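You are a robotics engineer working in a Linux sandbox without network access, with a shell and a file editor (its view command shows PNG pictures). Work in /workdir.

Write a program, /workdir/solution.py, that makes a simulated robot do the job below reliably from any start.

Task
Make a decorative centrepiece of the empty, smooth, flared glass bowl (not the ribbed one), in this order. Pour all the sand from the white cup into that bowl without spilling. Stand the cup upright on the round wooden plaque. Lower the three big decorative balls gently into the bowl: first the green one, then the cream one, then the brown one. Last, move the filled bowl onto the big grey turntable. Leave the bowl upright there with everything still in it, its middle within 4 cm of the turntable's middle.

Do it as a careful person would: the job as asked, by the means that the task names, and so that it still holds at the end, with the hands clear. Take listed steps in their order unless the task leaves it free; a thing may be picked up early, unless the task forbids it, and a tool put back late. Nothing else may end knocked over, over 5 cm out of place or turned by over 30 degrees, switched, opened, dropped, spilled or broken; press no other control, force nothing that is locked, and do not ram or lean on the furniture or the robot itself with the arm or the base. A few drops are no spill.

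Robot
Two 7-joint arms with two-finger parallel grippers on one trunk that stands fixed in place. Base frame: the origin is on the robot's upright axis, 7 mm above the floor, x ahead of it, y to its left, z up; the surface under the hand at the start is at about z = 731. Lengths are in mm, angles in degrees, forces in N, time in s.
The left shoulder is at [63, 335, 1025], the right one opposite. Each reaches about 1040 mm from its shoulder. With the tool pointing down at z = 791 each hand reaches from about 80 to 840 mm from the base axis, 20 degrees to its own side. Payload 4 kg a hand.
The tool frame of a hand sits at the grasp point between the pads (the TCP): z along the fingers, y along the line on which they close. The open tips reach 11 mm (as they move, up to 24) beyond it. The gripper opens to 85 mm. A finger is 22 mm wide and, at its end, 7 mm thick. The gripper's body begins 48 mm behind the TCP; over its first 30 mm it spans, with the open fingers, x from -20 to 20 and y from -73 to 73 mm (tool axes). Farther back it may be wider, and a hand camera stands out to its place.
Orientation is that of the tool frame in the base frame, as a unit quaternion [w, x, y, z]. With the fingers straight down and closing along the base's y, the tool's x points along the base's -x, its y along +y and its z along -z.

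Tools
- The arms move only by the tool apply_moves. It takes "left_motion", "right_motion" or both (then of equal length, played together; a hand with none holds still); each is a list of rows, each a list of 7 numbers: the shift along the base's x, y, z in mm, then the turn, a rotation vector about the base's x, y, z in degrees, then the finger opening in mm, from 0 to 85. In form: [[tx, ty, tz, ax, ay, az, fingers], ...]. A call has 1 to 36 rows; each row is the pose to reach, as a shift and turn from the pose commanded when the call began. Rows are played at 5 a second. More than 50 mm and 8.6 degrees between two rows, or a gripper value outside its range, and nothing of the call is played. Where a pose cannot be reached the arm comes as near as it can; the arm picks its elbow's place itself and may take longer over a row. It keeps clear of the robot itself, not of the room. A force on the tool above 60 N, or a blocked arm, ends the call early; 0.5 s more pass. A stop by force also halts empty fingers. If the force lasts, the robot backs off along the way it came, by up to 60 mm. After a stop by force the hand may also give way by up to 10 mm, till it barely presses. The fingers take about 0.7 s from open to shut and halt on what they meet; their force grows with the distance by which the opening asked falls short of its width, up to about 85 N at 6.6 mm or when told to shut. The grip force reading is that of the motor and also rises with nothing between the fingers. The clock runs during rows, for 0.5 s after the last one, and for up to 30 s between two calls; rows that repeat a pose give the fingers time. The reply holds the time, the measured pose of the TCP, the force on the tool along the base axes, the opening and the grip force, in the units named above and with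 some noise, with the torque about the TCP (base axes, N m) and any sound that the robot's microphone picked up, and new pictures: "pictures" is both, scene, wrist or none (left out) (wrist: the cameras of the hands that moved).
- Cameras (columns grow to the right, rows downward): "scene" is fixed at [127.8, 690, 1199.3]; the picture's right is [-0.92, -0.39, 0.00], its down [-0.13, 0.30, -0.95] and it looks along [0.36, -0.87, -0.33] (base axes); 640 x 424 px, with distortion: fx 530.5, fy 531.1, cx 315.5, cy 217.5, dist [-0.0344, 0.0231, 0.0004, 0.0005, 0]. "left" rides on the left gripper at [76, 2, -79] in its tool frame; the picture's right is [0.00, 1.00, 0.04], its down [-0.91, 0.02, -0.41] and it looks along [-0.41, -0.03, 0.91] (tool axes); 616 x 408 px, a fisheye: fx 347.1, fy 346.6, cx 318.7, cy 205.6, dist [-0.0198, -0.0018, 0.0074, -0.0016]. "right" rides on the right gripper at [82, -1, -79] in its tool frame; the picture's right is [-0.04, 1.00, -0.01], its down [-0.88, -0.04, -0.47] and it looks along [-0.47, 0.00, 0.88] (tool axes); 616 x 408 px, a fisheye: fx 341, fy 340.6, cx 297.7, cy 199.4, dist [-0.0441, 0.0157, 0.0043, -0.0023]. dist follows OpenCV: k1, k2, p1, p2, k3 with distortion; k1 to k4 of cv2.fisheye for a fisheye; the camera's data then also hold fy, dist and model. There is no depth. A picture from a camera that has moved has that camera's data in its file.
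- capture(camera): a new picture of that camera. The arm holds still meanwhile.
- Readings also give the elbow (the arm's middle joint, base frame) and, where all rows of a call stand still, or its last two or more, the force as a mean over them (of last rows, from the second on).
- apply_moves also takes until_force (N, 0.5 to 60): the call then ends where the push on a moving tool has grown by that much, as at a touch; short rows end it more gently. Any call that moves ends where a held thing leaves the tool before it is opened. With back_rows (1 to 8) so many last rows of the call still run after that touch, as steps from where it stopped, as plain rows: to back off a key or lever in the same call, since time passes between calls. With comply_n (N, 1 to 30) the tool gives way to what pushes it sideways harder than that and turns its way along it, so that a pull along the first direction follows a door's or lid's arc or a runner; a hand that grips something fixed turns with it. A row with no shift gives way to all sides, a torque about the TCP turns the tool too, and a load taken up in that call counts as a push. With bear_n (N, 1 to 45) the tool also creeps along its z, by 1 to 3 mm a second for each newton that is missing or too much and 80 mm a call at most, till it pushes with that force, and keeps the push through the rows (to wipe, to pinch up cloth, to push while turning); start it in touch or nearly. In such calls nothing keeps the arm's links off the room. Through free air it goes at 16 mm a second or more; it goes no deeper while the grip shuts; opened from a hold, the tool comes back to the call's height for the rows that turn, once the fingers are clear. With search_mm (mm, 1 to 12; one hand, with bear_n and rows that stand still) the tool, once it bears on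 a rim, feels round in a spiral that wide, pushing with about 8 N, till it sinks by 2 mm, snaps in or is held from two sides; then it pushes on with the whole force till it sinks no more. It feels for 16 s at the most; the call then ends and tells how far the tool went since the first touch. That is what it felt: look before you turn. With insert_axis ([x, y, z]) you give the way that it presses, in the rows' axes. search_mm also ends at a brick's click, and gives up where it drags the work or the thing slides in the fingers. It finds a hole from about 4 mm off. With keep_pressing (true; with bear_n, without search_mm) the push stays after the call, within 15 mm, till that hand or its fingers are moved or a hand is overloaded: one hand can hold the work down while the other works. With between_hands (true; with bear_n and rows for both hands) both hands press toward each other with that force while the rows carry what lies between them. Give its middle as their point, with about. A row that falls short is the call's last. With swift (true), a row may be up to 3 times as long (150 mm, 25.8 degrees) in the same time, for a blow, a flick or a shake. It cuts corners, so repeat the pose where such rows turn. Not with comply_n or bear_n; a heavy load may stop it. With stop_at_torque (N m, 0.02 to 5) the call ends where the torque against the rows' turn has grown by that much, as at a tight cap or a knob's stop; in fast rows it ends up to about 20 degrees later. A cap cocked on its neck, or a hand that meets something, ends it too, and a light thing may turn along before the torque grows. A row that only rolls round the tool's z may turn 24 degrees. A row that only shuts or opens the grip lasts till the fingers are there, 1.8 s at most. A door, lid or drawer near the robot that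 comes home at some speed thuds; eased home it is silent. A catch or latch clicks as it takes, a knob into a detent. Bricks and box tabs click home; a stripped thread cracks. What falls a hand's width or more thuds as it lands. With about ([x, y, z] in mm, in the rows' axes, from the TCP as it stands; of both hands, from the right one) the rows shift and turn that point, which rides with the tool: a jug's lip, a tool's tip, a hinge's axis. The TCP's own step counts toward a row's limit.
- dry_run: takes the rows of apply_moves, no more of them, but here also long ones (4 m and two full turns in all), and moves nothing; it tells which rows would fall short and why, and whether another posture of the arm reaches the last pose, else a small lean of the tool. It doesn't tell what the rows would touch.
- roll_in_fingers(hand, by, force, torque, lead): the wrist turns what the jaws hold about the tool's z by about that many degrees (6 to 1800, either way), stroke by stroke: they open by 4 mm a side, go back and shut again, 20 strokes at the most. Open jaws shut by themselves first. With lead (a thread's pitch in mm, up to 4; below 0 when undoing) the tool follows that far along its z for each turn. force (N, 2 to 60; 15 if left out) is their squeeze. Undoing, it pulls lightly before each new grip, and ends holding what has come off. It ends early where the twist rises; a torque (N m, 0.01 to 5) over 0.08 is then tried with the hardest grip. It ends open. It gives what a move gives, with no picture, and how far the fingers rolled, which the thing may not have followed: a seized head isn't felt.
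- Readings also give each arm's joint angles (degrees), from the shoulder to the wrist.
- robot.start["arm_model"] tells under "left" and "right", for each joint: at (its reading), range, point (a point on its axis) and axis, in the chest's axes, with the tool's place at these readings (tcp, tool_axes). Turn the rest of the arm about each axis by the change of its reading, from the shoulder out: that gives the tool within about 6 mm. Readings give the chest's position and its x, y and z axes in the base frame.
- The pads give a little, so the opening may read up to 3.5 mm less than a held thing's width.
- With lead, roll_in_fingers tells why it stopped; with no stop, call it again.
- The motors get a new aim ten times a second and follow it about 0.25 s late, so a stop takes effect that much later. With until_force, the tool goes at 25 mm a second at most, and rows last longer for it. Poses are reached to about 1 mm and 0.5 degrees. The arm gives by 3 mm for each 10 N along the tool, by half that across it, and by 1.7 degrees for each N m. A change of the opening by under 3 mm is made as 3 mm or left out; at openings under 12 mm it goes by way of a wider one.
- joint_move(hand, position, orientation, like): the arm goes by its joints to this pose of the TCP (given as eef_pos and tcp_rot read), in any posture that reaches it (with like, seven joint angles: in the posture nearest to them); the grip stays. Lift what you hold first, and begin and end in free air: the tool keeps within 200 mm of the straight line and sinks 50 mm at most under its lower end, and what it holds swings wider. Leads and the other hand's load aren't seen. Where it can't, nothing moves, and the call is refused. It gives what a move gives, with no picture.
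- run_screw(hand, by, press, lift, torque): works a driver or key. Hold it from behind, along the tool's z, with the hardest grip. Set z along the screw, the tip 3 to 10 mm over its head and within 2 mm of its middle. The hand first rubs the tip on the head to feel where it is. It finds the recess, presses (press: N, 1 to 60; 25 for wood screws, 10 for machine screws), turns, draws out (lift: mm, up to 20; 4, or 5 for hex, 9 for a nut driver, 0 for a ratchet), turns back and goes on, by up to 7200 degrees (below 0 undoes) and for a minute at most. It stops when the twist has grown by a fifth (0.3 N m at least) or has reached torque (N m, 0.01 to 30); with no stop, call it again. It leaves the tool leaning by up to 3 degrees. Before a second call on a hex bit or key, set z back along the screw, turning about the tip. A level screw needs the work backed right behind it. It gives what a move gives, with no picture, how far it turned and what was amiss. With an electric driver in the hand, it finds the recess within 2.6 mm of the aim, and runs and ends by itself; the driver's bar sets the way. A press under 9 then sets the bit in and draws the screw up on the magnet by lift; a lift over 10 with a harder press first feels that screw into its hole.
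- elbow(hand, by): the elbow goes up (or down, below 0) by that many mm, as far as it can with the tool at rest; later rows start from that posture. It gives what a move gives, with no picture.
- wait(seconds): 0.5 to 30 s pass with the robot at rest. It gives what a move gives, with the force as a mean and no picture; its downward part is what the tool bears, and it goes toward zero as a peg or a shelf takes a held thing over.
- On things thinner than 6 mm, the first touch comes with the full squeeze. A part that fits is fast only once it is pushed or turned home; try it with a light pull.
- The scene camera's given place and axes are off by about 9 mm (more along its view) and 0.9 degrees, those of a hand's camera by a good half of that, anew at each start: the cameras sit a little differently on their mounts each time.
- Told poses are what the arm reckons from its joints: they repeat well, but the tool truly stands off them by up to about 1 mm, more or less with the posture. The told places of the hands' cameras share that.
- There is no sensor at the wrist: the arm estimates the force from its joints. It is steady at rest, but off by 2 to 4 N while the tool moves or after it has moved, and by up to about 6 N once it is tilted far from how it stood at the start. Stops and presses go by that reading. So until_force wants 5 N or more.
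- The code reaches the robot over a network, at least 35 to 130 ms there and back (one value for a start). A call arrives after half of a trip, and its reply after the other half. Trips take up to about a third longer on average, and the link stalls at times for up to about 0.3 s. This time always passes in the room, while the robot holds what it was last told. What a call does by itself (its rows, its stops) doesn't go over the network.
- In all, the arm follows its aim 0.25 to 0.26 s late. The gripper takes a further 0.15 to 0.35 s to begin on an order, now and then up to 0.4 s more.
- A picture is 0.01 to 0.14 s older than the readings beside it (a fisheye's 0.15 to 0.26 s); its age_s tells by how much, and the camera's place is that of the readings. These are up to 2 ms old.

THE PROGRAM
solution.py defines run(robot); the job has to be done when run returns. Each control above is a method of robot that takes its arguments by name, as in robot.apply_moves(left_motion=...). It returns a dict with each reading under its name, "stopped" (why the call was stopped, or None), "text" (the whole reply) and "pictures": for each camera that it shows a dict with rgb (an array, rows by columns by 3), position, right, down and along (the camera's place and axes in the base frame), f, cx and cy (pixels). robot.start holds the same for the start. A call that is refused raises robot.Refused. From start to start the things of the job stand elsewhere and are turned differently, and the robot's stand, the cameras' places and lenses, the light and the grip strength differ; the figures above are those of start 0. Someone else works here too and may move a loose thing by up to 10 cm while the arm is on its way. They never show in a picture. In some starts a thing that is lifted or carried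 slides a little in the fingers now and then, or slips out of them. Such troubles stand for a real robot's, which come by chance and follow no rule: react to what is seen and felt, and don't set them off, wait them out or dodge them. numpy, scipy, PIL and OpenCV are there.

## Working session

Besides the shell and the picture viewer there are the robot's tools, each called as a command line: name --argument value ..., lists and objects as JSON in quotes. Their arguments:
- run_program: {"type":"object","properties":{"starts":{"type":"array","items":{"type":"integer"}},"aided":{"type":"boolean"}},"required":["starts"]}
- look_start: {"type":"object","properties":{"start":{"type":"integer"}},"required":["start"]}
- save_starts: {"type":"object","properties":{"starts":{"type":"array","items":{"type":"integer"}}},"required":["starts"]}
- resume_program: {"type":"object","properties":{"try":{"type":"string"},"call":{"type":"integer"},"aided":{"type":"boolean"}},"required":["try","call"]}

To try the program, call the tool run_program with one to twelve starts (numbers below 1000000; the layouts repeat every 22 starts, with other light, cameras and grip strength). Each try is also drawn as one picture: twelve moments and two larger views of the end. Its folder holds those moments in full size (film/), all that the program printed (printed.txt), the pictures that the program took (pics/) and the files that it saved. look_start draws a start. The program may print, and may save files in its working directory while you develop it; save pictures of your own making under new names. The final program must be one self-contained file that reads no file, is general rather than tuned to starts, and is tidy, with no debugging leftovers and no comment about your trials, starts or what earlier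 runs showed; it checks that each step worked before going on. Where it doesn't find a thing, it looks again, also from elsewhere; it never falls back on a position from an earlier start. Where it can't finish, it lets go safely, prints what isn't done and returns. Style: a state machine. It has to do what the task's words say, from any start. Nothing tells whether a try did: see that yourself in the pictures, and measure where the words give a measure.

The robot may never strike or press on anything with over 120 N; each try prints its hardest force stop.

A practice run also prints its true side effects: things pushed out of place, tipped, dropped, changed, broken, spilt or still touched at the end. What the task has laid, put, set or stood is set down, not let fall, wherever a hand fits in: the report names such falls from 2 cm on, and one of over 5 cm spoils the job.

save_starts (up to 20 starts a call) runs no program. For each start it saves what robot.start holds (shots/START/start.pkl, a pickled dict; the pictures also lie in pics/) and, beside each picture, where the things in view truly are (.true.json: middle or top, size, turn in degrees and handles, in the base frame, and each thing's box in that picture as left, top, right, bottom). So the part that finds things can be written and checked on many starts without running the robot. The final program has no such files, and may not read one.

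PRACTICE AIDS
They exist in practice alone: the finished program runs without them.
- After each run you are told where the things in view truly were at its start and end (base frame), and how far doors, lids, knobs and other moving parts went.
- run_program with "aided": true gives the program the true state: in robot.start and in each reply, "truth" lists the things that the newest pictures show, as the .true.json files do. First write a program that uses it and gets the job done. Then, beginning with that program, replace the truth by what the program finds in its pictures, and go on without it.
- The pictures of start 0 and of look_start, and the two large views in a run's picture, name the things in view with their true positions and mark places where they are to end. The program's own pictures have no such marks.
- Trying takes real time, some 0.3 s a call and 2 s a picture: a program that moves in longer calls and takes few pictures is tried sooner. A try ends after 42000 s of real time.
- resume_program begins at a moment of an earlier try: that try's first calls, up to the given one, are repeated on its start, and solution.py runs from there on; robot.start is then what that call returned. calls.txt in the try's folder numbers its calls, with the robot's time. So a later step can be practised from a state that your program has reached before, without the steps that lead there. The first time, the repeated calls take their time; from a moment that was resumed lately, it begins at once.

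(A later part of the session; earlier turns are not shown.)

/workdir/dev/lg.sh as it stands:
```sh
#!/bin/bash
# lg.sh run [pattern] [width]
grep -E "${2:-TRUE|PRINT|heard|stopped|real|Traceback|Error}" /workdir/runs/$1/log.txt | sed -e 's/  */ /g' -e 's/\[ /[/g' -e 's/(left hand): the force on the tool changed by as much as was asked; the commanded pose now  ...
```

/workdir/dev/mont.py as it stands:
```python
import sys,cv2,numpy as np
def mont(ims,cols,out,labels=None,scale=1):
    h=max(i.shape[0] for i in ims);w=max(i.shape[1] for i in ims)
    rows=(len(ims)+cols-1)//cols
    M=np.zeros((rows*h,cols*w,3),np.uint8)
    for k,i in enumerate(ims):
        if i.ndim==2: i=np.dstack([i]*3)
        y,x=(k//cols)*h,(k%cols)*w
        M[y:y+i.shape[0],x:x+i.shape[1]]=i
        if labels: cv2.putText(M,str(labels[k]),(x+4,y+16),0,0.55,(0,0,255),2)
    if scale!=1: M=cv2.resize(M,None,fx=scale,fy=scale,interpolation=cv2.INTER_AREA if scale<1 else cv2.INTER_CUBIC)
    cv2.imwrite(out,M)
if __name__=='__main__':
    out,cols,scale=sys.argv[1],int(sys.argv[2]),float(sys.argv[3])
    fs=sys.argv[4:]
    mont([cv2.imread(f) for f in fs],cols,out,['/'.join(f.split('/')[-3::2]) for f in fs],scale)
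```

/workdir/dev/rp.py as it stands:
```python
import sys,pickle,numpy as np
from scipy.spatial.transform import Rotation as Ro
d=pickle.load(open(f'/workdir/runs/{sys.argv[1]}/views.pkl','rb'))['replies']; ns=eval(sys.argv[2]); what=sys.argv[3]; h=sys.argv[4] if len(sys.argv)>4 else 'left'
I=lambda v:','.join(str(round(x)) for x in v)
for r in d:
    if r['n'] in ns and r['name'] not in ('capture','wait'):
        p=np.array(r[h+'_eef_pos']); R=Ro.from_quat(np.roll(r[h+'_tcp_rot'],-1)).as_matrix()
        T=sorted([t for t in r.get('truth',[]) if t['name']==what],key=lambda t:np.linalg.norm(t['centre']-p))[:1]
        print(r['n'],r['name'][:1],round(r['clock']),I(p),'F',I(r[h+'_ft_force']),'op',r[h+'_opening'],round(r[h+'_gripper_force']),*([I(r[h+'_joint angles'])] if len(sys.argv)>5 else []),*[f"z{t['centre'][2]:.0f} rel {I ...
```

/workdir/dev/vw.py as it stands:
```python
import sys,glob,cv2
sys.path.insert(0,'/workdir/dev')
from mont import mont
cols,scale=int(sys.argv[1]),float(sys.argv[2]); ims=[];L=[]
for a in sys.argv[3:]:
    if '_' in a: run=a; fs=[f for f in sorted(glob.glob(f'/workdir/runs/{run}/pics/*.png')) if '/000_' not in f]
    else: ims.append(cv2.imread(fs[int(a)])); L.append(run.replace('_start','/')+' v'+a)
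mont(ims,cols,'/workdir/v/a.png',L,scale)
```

run_program --starts '[8,10,14,16,1,13,15,19,21,22,25,26]' --aided true

```text
start 8: the program ran to its end; ended at 463 s after 255 calls; force stops 0; side effects: none; picture: runs/019_start8/film.png
truly, at the start (base frame, mm): sand cup middle [567.0, 251.0, 840.0], turned -110.0 degrees; flared bowl middle [742.0, 49.0, 845.0], turned -94.0 degrees; round wooden plaque middle [377.0, -431.0, 802.0], turned -166.0 degrees; decorative ball middle [546.0, 125.0, 831.0], turned 41.0 degrees; decorative ball middle [368.0, 64.0, 831.0], turned 86.0 degrees; decorative ball middle [427.0, -198.0, 831.0], turned 56.0 degrees; turntable top [707.0, -300.0, 824.0], turned -94.0 degrees
truly, at the end (base frame, mm): sand cup middle [377.0, -433.0, 853.0], turned -127.0 degrees; flared bowl middle [707.0, -301.0, 873.0], turned -114.0 degrees; round wooden plaque middle [377.0, -431.0, 802.0], turned -166.0 degrees; decorative ball middle [701.0, -320.0, 874.0], turned 3.0 degrees; decorative ball middle [719.0, -263.0, 914.0], turned 27.0 degrees; decorative ball middle [749.0, -327.0, 927.0], turned 81.0 degrees
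truly, parts that move: black can trigger turns from 0 (shut) to 17 (open) degrees: -0 at the start, -0 to -0 on the way, -0 at the end; turntable plate turns from 0 (shut) to 360 (open) degrees: 0 at the start, -4.2 to 0 on the way, -4.2 at the end; wire stand turns from 0 (shut) to 60 (open) degrees: 0.3 at the start, 0.3 to 0.3 on the way, 0.3 at the end; outlet switch turns from -14 (shut) to 14 (open) degrees: 14 at the start, 14 to 14 on the way, 14 at the end; loaded glue stick slides from 0 (shut) to 106 (open) mm: 31.7 at the start, 31.7 to 31.7 on the way, 31.7 at the end; glue gun trigger turns from 0 (shut) to 18 (open) degrees: -0 at the start, -0 to -0 on the way, -0 at the end
The centrepiece is done; the bowl stands 2 mm from the turntable's middle.

start 10: the program ran to its end; ended at 447 s after 238 calls; force stops 0; side effects: none; picture: runs/019_start10/film.png
truly, at the start (base frame, mm): sand cup middle [615.0, 269.0, 847.0], turned -105.0 degrees; flared bowl middle [804.0, 61.0, 852.0], turned -96.0 degrees; round wooden plaque middle [417.0, -363.0, 809.0], turned 50.0 degrees; decorative ball middle [601.0, 119.0, 838.0], turned 50.0 degrees; decorative ball middle [458.0, 70.0, 838.0], turned 35.0 degrees; decorative ball middle [461.0, -75.0, 838.0], turned -20.0 degrees; turntable top [756.0, -286.0, 831.0], turned -96.0 degrees
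truly, at the end (base frame, mm): sand cup middle [419.0, -363.0, 860.0], turned -132.0 degrees; flared bowl middle [757.0, -287.0, 880.0], turned -119.0 degrees; round wooden plaque middle [417.0, -363.0, 809.0], turned 50.0 degrees; decorative ball middle [749.0, -306.0, 883.0], turned -11.0 degrees; decorative ball middle [775.0, -251.0, 922.0], turned -33.0 degrees; decorative ball middle [797.0, -317.0, 935.0], turned -12.0 degrees; turntable top [756.0, -286.0, 831.0], turned -96.0 degrees
truly, parts that move: turntable plate turns from 0 (shut) to 360 (open) degrees: 0 at the start, -0.1 to 0.1 on the way, 0.1 at the end; outlet switch turns from -14 (shut) to 14 (open) degrees: 14 at the start, 14 to 14 on the way, 14 at the end; black can trigger turns from 0 (shut) to 17 (open) degrees: -0 at the start, -0 to -0 on the way, -0 at the end; loaded glue stick slides from 0 (shut) to 106 (open) mm: 31.7 at the start, 31.7 to 31.7 on the way, 31.7 at the end; wire stand turns from 0 (shut) to 60 (open) degrees: 0.3 at the start, 0.3 to 0.3 on the way, 0.3 at the end; glue gun trigger turns from 0 (shut) to 18 (open) degrees: -0 at the start, -0 to -0 on the way, -0 at the end
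The centrepiece is done; the bowl stands 3 mm from the turntable's middle.

start 14: the program ran to its end; ended at 432 s after 236 calls; force stops 0; side effects: none; picture: runs/019_start14/film.png
truly, at the start (base frame, mm): sand cup middle [468.0, 374.0, 817.0], turned 153.0 degrees; flared bowl middle [793.0, 113.0, 822.0], turned -91.0 degrees; round wooden plaque middle [497.0, -363.0, 780.0], turned -139.0 degrees; decorative ball middle [604.0, 220.0, 808.0], turned 174.0 degrees; decorative ball middle [448.0, 161.0, 808.0], turned -127.0 degrees; decorative ball middle [492.0, -129.0, 808.0], turned 111.0 degrees; turntable top [773.0, -228.0, 801.0], turned -91.0 degrees
truly, at the end (base frame, mm): sand cup middle [499.0, -365.0, 829.0], turned 150.0 degrees; flared bowl middle [774.0, -229.0, 849.0], turned -113.0 degrees; round wooden plaque middle [498.0, -363.0, 780.0], turned -139.0 degrees; decorative ball middle [771.0, -248.0, 850.0], turned 137.0 degrees; decorative ball middle [775.0, -190.0, 889.0], turned 158.0 degrees; decorative ball middle [819.0, -243.0, 900.0], turned 117.0 degrees; turntable top [773.0, -228.0, 801.0], turned -94.0 degrees
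truly, parts that move: turntable plate turns from 0 (shut) to 360 (open) degrees: -0 at the start, -2.7 to -0 on the way, -2.5 at the end; outlet switch turns from -14 (shut) to 14 (open) degrees: 14 at the start, 14 to 14 on the way, 14 at the end; black can trigger turns from 0 (shut) to 17 (open) degrees: -0 at the start, -0 to -0 on the way, -0 at the end; loaded glue stick slides from 0 (shut) to 103 (open) mm: 30.8 at the start, 30.8 to 30.8 on the way, 30.8 at the end; wire stand turns from 0 (shut) to 60 (open) degrees: -0 at the start, -0 to -0 on the way, -0 at the end; glue gun trigger turns from 0 (shut) to 18 (open) degrees: -0 at the start, -0 to -0 on the way, -0 at the end
The centrepiece is done; the bowl stands 2 mm from the turntable's middle.

start 16: the program ran to its end; ended at 484 s after 224 calls; force stops 0; side effects: sand cup was dropped, not set down; picture: runs/019_start16/film.png
truly, at the start (base frame, mm): sand cup middle [463.0, 268.0, 785.0], turned -7.0 degrees; flared bowl middle [697.0, 50.0, 789.0], turned -90.0 degrees; round wooden plaque middle [508.0, -320.0, 749.0], turned 59.0 degrees; decorative ball middle [511.0, 67.0, 776.0], turned 67.0 degrees; decorative ball middle [379.0, -47.0, 776.0], turned 159.0 degrees; decorative ball middle [433.0, -182.0, 776.0], turned 72.0 degrees; turntable top [687.0, -272.0, 770.0], turned -90.0 degrees; black can trigger middle [798.0, 152.0, 938.0], turned to -0.0 degrees (shut 0.0, open 17.0); ribbed bowl middle [694.0, 256.0, 786.0], turned -90.0 degrees
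truly, at the end (base frame, mm): sand cup middle [699.0, 21.0, 809.0], turned 33.0 degrees; flared bowl middle [697.0, 50.0, 789.0], turned -90.0 degrees; round wooden plaque middle [508.0, -320.0, 749.0], turned 59.0 degrees; decorative ball middle [511.0, 67.0, 776.0], turned 67.0 degrees; decorative ball middle [346.0, -89.0, 776.0], turned 163.0 degrees; decorative ball middle [433.0, -182.0, 776.0], turned 72.0 degrees; turntable top [687.0, -272.0, 770.0], turned -90.0 degrees
truly, parts that move: black can trigger turns from 0 (shut) to 17 (open) degrees: -0 at the start, -0 to -0 on the way, -0 at the end; turntable plate turns from 0 (shut) to 360 (open) degrees: 0 at the start, 0 to 0 on the way, 0 at the end; outlet switch turns from -14 (shut) to 14 (open) degrees: 14 at the start, 14 to 14 on the way, 14 at the end; loaded glue stick slides from 0 (shut) to 97 (open) mm: 29.1 at the start, 29.1 to 29.1 on the way, 29.1 at the end; gold can trigger turns from 0 (shut) to 17 (open) degrees: -0 at the start, -0 to -0 on the way, -0 at the end; wire stand turns from 0 (shut) to 60 (open) degrees: -0 at the start, -0 to -0 on the way, -0 at the end; glue gun trigger turns from 0 (shut) to 18 (open) degrees: -0 at the start, -0 to -0 on the way, -0 at the end
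POUR: stopped in row 23 (left hand): the held thing left the tool; the commanded pose is now the measured one
GRIP_CUP: the white cup does not stay in its place
GRIP_CUP: the white cup is not to be seen where it was
GRIP_CUP: the white cup is not in the fingers
GRIP_CUP: the white cup does not stay in its place
Not done: pour the sand into the bowl; stand the cup on the plaque; lower the green ball into the bowl; lower the cream ball into the bowl; lower the brown ball into the bowl; move the bowl onto the turntable

start 1: the program ran to its end; ended at 433 s after 234 calls; force stops 0; side effects: none; picture: runs/019_start1/film.png
truly, at the start (base frame, mm): sand cup middle [521.0, 453.0, 832.0], turned -45.0 degrees; flared bowl middle [798.0, 64.0, 836.0], turned -93.0 degrees; round wooden plaque middle [502.0, -293.0, 794.0], turned -35.0 degrees; decorative ball middle [552.0, 124.0, 823.0], turned -155.0 degrees; decorative ball middle [483.0, -4.0, 823.0], turned -79.0 degrees; decorative ball middle [505.0, -136.0, 823.0], turned -93.0 degrees; turntable top [768.0, -276.0, 815.0], turned -93.0 degrees
truly, at the end (base frame, mm): sand cup middle [507.0, -294.0, 844.0], turned -61.0 degrees; flared bowl middle [775.0, -285.0, 863.0], turned -118.0 degrees; round wooden plaque middle [503.0, -294.0, 794.0], turned -35.0 degrees; decorative ball middle [765.0, -302.0, 864.0], turned 175.0 degrees; decorative ball middle [792.0, -250.0, 903.0], turned -149.0 degrees; decorative ball middle [811.0, -317.0, 915.0], turned -90.0 degrees; turntable top [768.0, -276.0, 815.0], turned -97.0 degrees
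truly, parts that move: turntable plate turns from 0 (shut) to 360 (open) degrees: 0 at the start, -4.3 to 0 on the way, -4.2 at the end; outlet switch turns from -14 (shut) to 14 (open) degrees: 14 at the start, 14 to 14 on the way, 14 at the end; black can trigger turns from 0 (shut) to 17 (open) degrees: -0 at the start, -0 to -0 on the way, -0 at the end; loaded glue stick slides from 0 (shut) to 103 (open) mm: 30.8 at the start, 30.8 to 30.8 on the way, 30.8 at the end; wire stand turns from 0 (shut) to 60 (open) degrees: 0.4 at the start, 0.4 to 0.4 on the way, 0.4 at the end; glue gun trigger turns from 0 (shut) to 18 (open) degrees: -0 at the start, -0 to -0 on the way, -0 at the end
The centrepiece is done; the bowl stands 12 mm from the turntable's middle.

start 13: the program ran to its end; ended at 461 s after 243 calls; force stops 0; side effects: none; picture: runs/019_start13/film.png
truly, at the start (base frame, mm): sand cup middle [511.0, 484.0, 816.0], turned -79.0 degrees; flared bowl middle [725.0, 158.0, 820.0], turned -88.0 degrees; round wooden plaque middle [495.0, -227.0, 778.0], turned -96.0 degrees; decorative ball middle [537.0, 276.0, 807.0], turned -111.0 degrees; decorative ball middle [406.0, 199.0, 807.0], turned -179.0 degrees; decorative ball middle [453.0, -50.0, 807.0], turned -38.0 degrees; turntable top [725.0, -182.0, 799.0], turned -88.0 degrees
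truly, at the end (base frame, mm): sand cup middle [496.0, -228.0, 828.0], turned -99.0 degrees; flared bowl middle [728.0, -183.0, 847.0], turned -110.0 degrees; round wooden plaque middle [495.0, -228.0, 778.0], turned -96.0 degrees; decorative ball middle [720.0, -202.0, 851.0], turned -135.0 degrees; decorative ball middle [740.0, -146.0, 888.0], turned 104.0 degrees; decorative ball middle [770.0, -208.0, 900.0], turned -29.0 degrees; turntable top [725.0, -182.0, 799.0], turned -94.0 degrees
truly, parts that move: turntable plate turns from 0 (shut) to 360 (open) degrees: -0 at the start, -5.8 to -0 on the way, -5.8 at the end; outlet switch turns from -14 (shut) to 14 (open) degrees: 14 at the start, 14 to 14 on the way, 14 at the end; black can trigger turns from 0 (shut) to 17 (open) degrees: -0 at the start, -0 to -0 on the way, -0 at the end; loaded glue stick slides from 0 (shut) to 102 (open) mm: 30.7 at the start, 30.7 to 30.7 on the way, 30.7 at the end; wire stand turns from 0 (shut) to 60 (open) degrees: 0.4 at the start, 0.3 to 0.4 on the way, 0.3 at the end; glue gun trigger turns from 0 (shut) to 18 (open) degrees: -0 at the start, -0 to -0 on the way, -0 at the end
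The centrepiece is done; the bowl stands 3 mm from the turntable's middle.

start 15: the program ran to its end; ended at 455 s after 238 calls; force stops 0; side effects: none; picture: runs/019_start15/film.png
truly, at the start (base frame, mm): sand cup middle [399.0, 434.0, 771.0], turned 120.0 degrees; flared bowl middle [760.0, 135.0, 775.0], turned -87.0 degrees; round wooden plaque middle [472.0, -295.0, 735.0], turned -121.0 degrees; decorative ball middle [538.0, 207.0, 762.0], turned 101.0 degrees; decorative ball middle [481.0, 40.0, 762.0], turned -81.0 degrees; decorative ball middle [526.0, -106.0, 762.0], turned 70.0 degrees; turntable top [767.0, -187.0, 756.0], turned -87.0 degrees
truly, at the end (base frame, mm): sand cup middle [471.0, -298.0, 782.0], turned 116.0 degrees; flared bowl middle [769.0, -184.0, 801.0], turned -107.0 degrees; round wooden plaque middle [472.0, -295.0, 735.0], turned -121.0 degrees; decorative ball middle [765.0, -202.0, 802.0], turned 72.0 degrees; decorative ball middle [777.0, -148.0, 839.0], turned -146.0 degrees; decorative ball middle [810.0, -204.0, 851.0], turned 80.0 degrees; turntable top [767.0, -187.0, 756.0], turned -89.0 degrees
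truly, parts that move: turntable plate turns from 0 (shut) to 360 (open) degrees: 0 at the start, -2.5 to 0 on the way, -2.5 at the end; black can trigger turns from 0 (shut) to 17 (open) degrees: -0 at the start, -0 to -0 on the way, -0 at the end; loaded glue stick slides from 0 (shut) to 97 (open) mm: 29 at the start, 29 to 29 on the way, 29 at the end; wire stand turns from 0 (shut) to 60 (open) degrees: -0 at the start, -0 to -0 on the way, 0 at the end; glue gun trigger turns from 0 (shut) to 18 (open) degrees: -0 at the start, -0 to -0 on the way, -0 at the end; outlet switch turns from -14 (shut) to 14 (open) degrees: 14 at the start, 14 to 14 on the way, 14 at the end
The centrepiece is done; the bowl stands 3 mm from the turntable's middle.

start 19: the program ran to its end; ended at 484 s after 253 calls; force stops 0; side effects: none; picture: runs/019_start19/film.png
truly, at the start (base frame, mm): sand cup middle [502.0, 228.0, 761.0], turned -7.0 degrees; flared bowl middle [689.0, 175.0, 766.0], turned -83.0 degrees; round wooden plaque middle [514.0, -214.0, 727.0], turned -75.0 degrees; decorative ball middle [533.0, 130.0, 753.0], turned 35.0 degrees; decorative ball middle [402.0, 66.0, 753.0], turned -112.0 degrees; decorative ball middle [437.0, -41.0, 753.0], turned 78.0 degrees; turntable top [713.0, -136.0, 747.0], turned -83.0 degrees
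truly, at the end (base frame, mm): sand cup middle [514.0, -215.0, 773.0], turned 3.0 degrees; flared bowl middle [716.0, -135.0, 791.0], turned -105.0 degrees; round wooden plaque middle [514.0, -214.0, 727.0], turned -75.0 degrees; decorative ball middle [708.0, -150.0, 791.0], turned 11.0 degrees; decorative ball middle [722.0, -100.0, 828.0], turned 151.0 degrees; decorative ball middle [753.0, -155.0, 836.0], turned 118.0 degrees; turntable top [713.0, -136.0, 747.0], turned -80.0 degrees
truly, parts that move: turntable plate turns from 0 (shut) to 360 (open) degrees: -0 at the start, -0 to 3.6 on the way, 3.4 at the end; black can trigger turns from 0 (shut) to 17 (open) degrees: -0 at the start, -0 to -0 on the way, -0 at the end; outlet switch turns from -14 (shut) to 14 (open) degrees: 14 at the start, 14 to 14 on the way, 14 at the end; loaded glue stick slides from 0 (shut) to 94 (open) mm: 28.2 at the start, 28.2 to 28.2 on the way, 28.2 at the end; glue gun trigger turns from 0 (shut) to 18 (open) degrees: -0 at the start, -0 to -0 on the way, -0 at the end; wire stand turns from 0 (shut) to 60 (open) degrees: 0 at the start, 0 to 0 on the way, 0 at the end; gold can trigger turns from 0 (shut) to 17 (open) degrees: -0 at the start, -0 to -0 on the way, -0 at the end
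The centrepiece is done; the bowl stands 2 mm from the turntable's middle.

start 21: the program ran to its end; ended at 454 s after 236 calls; force stops 0; side effects: none; picture: runs/019_start21/film.png
truly, at the start (base frame, mm): sand cup middle [532.0, 427.0, 752.0], turned 179.0 degrees; flared bowl middle [698.0, 54.0, 757.0], turned -92.0 degrees; round wooden plaque middle [501.0, -271.0, 718.0], turned 20.0 degrees; decorative ball middle [543.0, 260.0, 744.0], turned 45.0 degrees; decorative ball middle [391.0, 58.0, 744.0], turned -23.0 degrees; decorative ball middle [417.0, -129.0, 744.0], turned -49.0 degrees; turntable top [679.0, -256.0, 738.0], turned -92.0 degrees
truly, at the end (base frame, mm): sand cup middle [503.0, -273.0, 764.0], turned 178.0 degrees; flared bowl middle [682.0, -254.0, 781.0], turned -116.0 degrees; round wooden plaque middle [501.0, -271.0, 718.0], turned 20.0 degrees; decorative ball middle [674.0, -269.0, 783.0], turned 16.0 degrees; decorative ball middle [696.0, -221.0, 818.0], turned -106.0 degrees; decorative ball middle [716.0, -281.0, 829.0], turned -30.0 degrees; turntable top [679.0, -256.0, 738.0], turned -94.0 degrees
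truly, parts that move: black can trigger turns from 0 (shut) to 17 (open) degrees: -0 at the start, -0 to -0 on the way, -0 at the end; turntable plate turns from 0 (shut) to 360 (open) degrees: 0 at the start, -2.6 to 0 on the way, -2.4 at the end; outlet switch turns from -14 (shut) to 14 (open) degrees: 14 at the start, 14 to 14 on the way, 14 at the end; loaded glue stick slides from 0 (shut) to 93 (open) mm: 28 at the start, 28 to 28 on the way, 28 at the end; wire stand turns from 0 (shut) to 60 (open) degrees: 0 at the start, 0 to 0 on the way, 0 at the end; glue gun trigger turns from 0 (shut) to 18 (open) degrees: -0 at the start, -0 to -0 on the way, -0 at the end
The centrepiece is done; the bowl stands 3 mm from the turntable's middle.

start 22: the program ran to its end; ended at 465 s after 237 calls; force stops 0; side effects: none; picture: runs/019_start22/film.png
truly, at the start (base frame, mm): sand cup middle [356.0, 110.0, 773.0], turned -59.0 degrees; flared bowl middle [702.0, 85.0, 777.0], turned -89.0 degrees; round wooden plaque middle [468.0, -310.0, 737.0], turned 144.0 degrees; decorative ball middle [499.0, 85.0, 764.0], turned -19.0 degrees; decorative ball middle [397.0, -9.0, 764.0], turned -86.0 degrees; decorative ball middle [438.0, -167.0, 764.0], turned -60.0 degrees; turntable top [699.0, -238.0, 757.0], turned -89.0 degrees
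truly, at the end (base frame, mm): sand cup middle [469.0, -311.0, 784.0], turned -20.0 degrees; flared bowl middle [701.0, -233.0, 803.0], turned -112.0 degrees; round wooden plaque middle [468.0, -310.0, 737.0], turned 144.0 degrees; decorative ball middle [693.0, -250.0, 806.0], turned -23.0 degrees; decorative ball middle [715.0, -199.0, 841.0], turned -144.0 degrees; decorative ball middle [739.0, -259.0, 853.0], turned -37.0 degrees; turntable top [699.0, -238.0, 757.0], turned -93.0 degrees
truly, parts that move: turntable plate turns from 0 (shut) to 360 (open) degrees: 0 at the start, -4.6 to 0 on the way, -4.6 at the end; outlet switch turns from -14 (shut) to 14 (open) degrees: 14 at the start, 14 to 14 on the way, 14 at the end; black can trigger turns from 0 (shut) to 17 (open) degrees: -0 at the start, -0 to -0 on the way, -0 at the end; loaded glue stick slides from 0 (shut) to 97 (open) mm: 29.2 at the start, 29.2 to 29.2 on the way, 29.2 at the end; wire stand turns from 0 (shut) to 60 (open) degrees: 0 at the start, 0 to 0 on the way, 0 at the end; glue gun trigger turns from 0 (shut) to 18 (open) degrees: -0 at the start, -0 to -0 on the way, -0 at the end; gold can trigger turns from 0 (shut) to 17 (open) degrees: -0 at the start, -0 to -0 on the way, -0 at the end
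The centrepiece is done; the bowl stands 5 mm from the turntable's middle.

start 25: the program ran to its end; ended at 452 s after 244 calls; force stops 0; side effects: none; picture: runs/019_start25/film.png
truly, at the start (base frame, mm): sand cup middle [289.0, 545.0, 852.0], turned -24.0 degrees; flared bowl middle [724.0, 153.0, 857.0], turned -84.0 degrees; round wooden plaque middle [429.0, -296.0, 814.0], turned -10.0 degrees; decorative ball middle [539.0, 233.0, 843.0], turned 111.0 degrees; decorative ball middle [416.0, 81.0, 843.0], turned -75.0 degrees; decorative ball middle [557.0, -142.0, 843.0], turned 161.0 degrees; turntable top [749.0, -197.0, 836.0], turned -84.0 degrees
truly, at the end (base frame, mm): sand cup middle [430.0, -299.0, 865.0], turned -47.0 degrees; flared bowl middle [749.0, -193.0, 885.0], turned -109.0 degrees; round wooden plaque middle [429.0, -296.0, 814.0], turned -10.0 degrees; decorative ball middle [742.0, -211.0, 886.0], turned 137.0 degrees; decorative ball middle [761.0, -155.0, 926.0], turned -136.0 degrees; decorative ball middle [791.0, -219.0, 938.0], turned 164.0 degrees; turntable top [749.0, -197.0, 836.0], turned -88.0 degrees
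truly, parts that move: turntable plate turns from 0 (shut) to 360 (open) degrees: 0 at the start, -4 to 0 on the way, -4 at the end; outlet switch turns from -14 (shut) to 14 (open) degrees: 14 at the start, 14 to 14 on the way, 14 at the end; black can trigger turns from 0 (shut) to 17 (open) degrees: -0 at the start, -0 to -0 on the way, -0 at the end; loaded glue stick slides from 0 (shut) to 106 (open) mm: 31.7 at the start, 31.7 to 31.7 on the way, 31.7 at the end; wire stand turns from 0 (shut) to 60 (open) degrees: -0 at the start, -0 to -0 on the way, -0 at the end; glue gun trigger turns from 0 (shut) to 18 (open) degrees: -0 at the start, -0 to -0 on the way, -0 at the end; gold can trigger turns from 0 (shut) to 17 (open) degrees: -0 at the start, -0 to -0 on the way, -0 at the end
The centrepiece is done; the bowl stands 3 mm from the turntable's middle.

start 26: the program ran to its end; ended at 457 s after 243 calls; force stops 0; side effects: none; picture: runs/019_start26/film.png
truly, at the start (base frame, mm): sand cup middle [423.0, 418.0, 845.0], turned -151.0 degrees; flared bowl middle [730.0, 113.0, 850.0], turned -86.0 degrees; round wooden plaque middle [404.0, -362.0, 807.0], turned -117.0 degrees; decorative ball middle [526.0, 156.0, 836.0], turned -10.0 degrees; decorative ball middle [421.0, 115.0, 836.0], turned 153.0 degrees; decorative ball middle [501.0, -176.0, 836.0], turned 38.0 degrees; turntable top [740.0, -237.0, 828.0], turned -86.0 degrees
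truly, at the end (base frame, mm): sand cup middle [404.0, -366.0, 858.0], turned -167.0 degrees; flared bowl middle [746.0, -239.0, 878.0], turned -111.0 degrees; round wooden plaque middle [404.0, -362.0, 807.0], turned -117.0 degrees; decorative ball middle [739.0, -255.0, 876.0], turned -6.0 degrees; decorative ball middle [758.0, -201.0, 919.0], turned 80.0 degrees; decorative ball middle [785.0, -266.0, 929.0], turned 46.0 degrees; turntable top [740.0, -237.0, 828.0], turned -93.0 degrees
truly, parts that move: turntable plate turns from 0 (shut) to 360 (open) degrees: 0 at the start, -6.3 to 0 on the way, -6.3 at the end; black can trigger turns from 0 (shut) to 17 (open) degrees: -0 at the start, -0 to -0 on the way, -0 at the end; loaded glue stick slides from 0 (shut) to 105 (open) mm: 31.6 at the start, 31.6 to 31.6 on the way, 31.6 at the end; wire stand turns from 0 (shut) to 60 (open) degrees: 0.3 at the start, 0.3 to 0.3 on the way, 0.3 at the end; glue gun trigger turns from 0 (shut) to 18 (open) degrees: -0 at the start, -0 to -0 on the way, -0 at the end; outlet switch turns from -14 (shut) to 14 (open) degrees: 14 at the start, 14 to 14 on the way, 14 at the end
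The centrepiece is done; the bowl stands 7 mm from the turntable's middle.
```

```bash
cd /workdir/dev && cp m_*.py dbg.py ../bak/; ./lg.sh 019_start16 "TRUE|PRINT|dropped|closed|held white|!|real" 170 | head -16; python3 rp.py 019_start16 'range(44,66)' 'sand cup' left; grep -h "TRUE moved" ../runs/019*/log.txt | cut -c1-150;  python3 vw.py 3 0.6 019_start16 15 18 19
```

```text
[48 129s] closed white cup 68.2 64.68348875635638 67.5 23.4 q [-36.9 49.6 -5.3 123.4 106.8 -57.8 -9.3]
[56 142s] held white cup v [15, 16] 0.50 d [0.5 0. 3.4] tilt 0.9 err [-2.1 -0.2 -0.2] truetilt 2 op 66.9 20.1
[64 169s] ! apply_moves ['stopped in row 23 (left hand): the held thing left the tool'] [694.3 39.4 929.6] [-2.2 1.7 -2.7] 65.3
[64 169s] TRUE slid white cup apply_moves [-83.6 -37.5 39.7] tilt 24 op 65.3 0.2
[64 169s] PRINT POUR: stopped in row 23 (left hand): the held thing left the tool; the commanded pose is now the measured one
[76 190s] dropped v [18, 19, 20] 0.35 [561.6 60.5 772.9] [-56.8 4.7 2.2] err [-137.4 39.5 -95.1] truetilt 24
[112 253s] PRINT GRIP_CUP: the white cup does not stay in its place
[123 272s] dropped v [32, 33, 34] 0.43 [736.7 -208.9 773.9] [-40.1 33.8 22.4] err [37.7 -229.9 -94.1] truetilt 24
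[139 302s] PRINT GRIP_CUP: the white cup is not to be seen where it was
[150 331s] dropped v [40, 41, 42] 0.33 [346.5 285.3 772.8] [2.6 56.8 -4.2] err [-352.5 264.3 -94.2] truetilt 23
[175 376s] TRUE moved decorative ball apply_moves [347. -88. 776.] by 52 tcp [357. -15. 807.]
[177 379s] PRINT GRIP_CUP: the white cup is not in the fingers
[190 413s] dropped v [50, 51, 52] 0.40 [474.5 -186.7 774.1] [-50.8 19.5 17. ] err [-224.5 -207.7 -92.9] truetilt 23
[222 475s] PRINT GRIP_CUP: the white cup does not stay in its place
[224 484s] PRINT Not done: pour the sand into the bowl; stand the cup on the plaque; lower the green ball into the bowl; lower the cream ball into the bowl; lower the bro
[224 484s] real 673 cpu 42 MB 334
46 a 125 460,275,808 F 0,1,-4 op 74.2 0 z785 rel -16,-1,18 t0
47 a 127 460,276,808 F 0,2,-1 op 67.5 24 z785 rel -15,0,19 t0
48 a 129 460,275,832 F 1,1,-5 op 67.5 23 z809 rel -16,1,19 t0
49 j 134 460,275,832 F 0,1,-5 op 67.5 24 z809 rel -15,0,19 t0
52 a 140 697,51,930 F -3,1,-4 op 66.9 20 z908 rel -14,0,20 t2
57 a 146 694,29,929 F -2,2,-4 op 66.9 20 z916 rel -14,0,20 t56
60 a 154 693,44,936 F -3,3,-4 op 67.2 18 z941 rel -14,0,19 t114
62 a 160 687,58,946 F -3,1,-4 op 67.2 19 z956 rel -14,-1,20 t136
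64 a 169 694,39,930 F -2,2,-3 op 65.3 0 z810 rel -99,-37,59 t24
[175 376s] TRUE moved decorative ball apply_moves [347. -88. 776.] by 52 tcp [357. -15. 807.]
[219 383s] TRUE moved flared bowl apply_moves [736.  53. 846.] by 7 tcp [655.   7. 889.]
```

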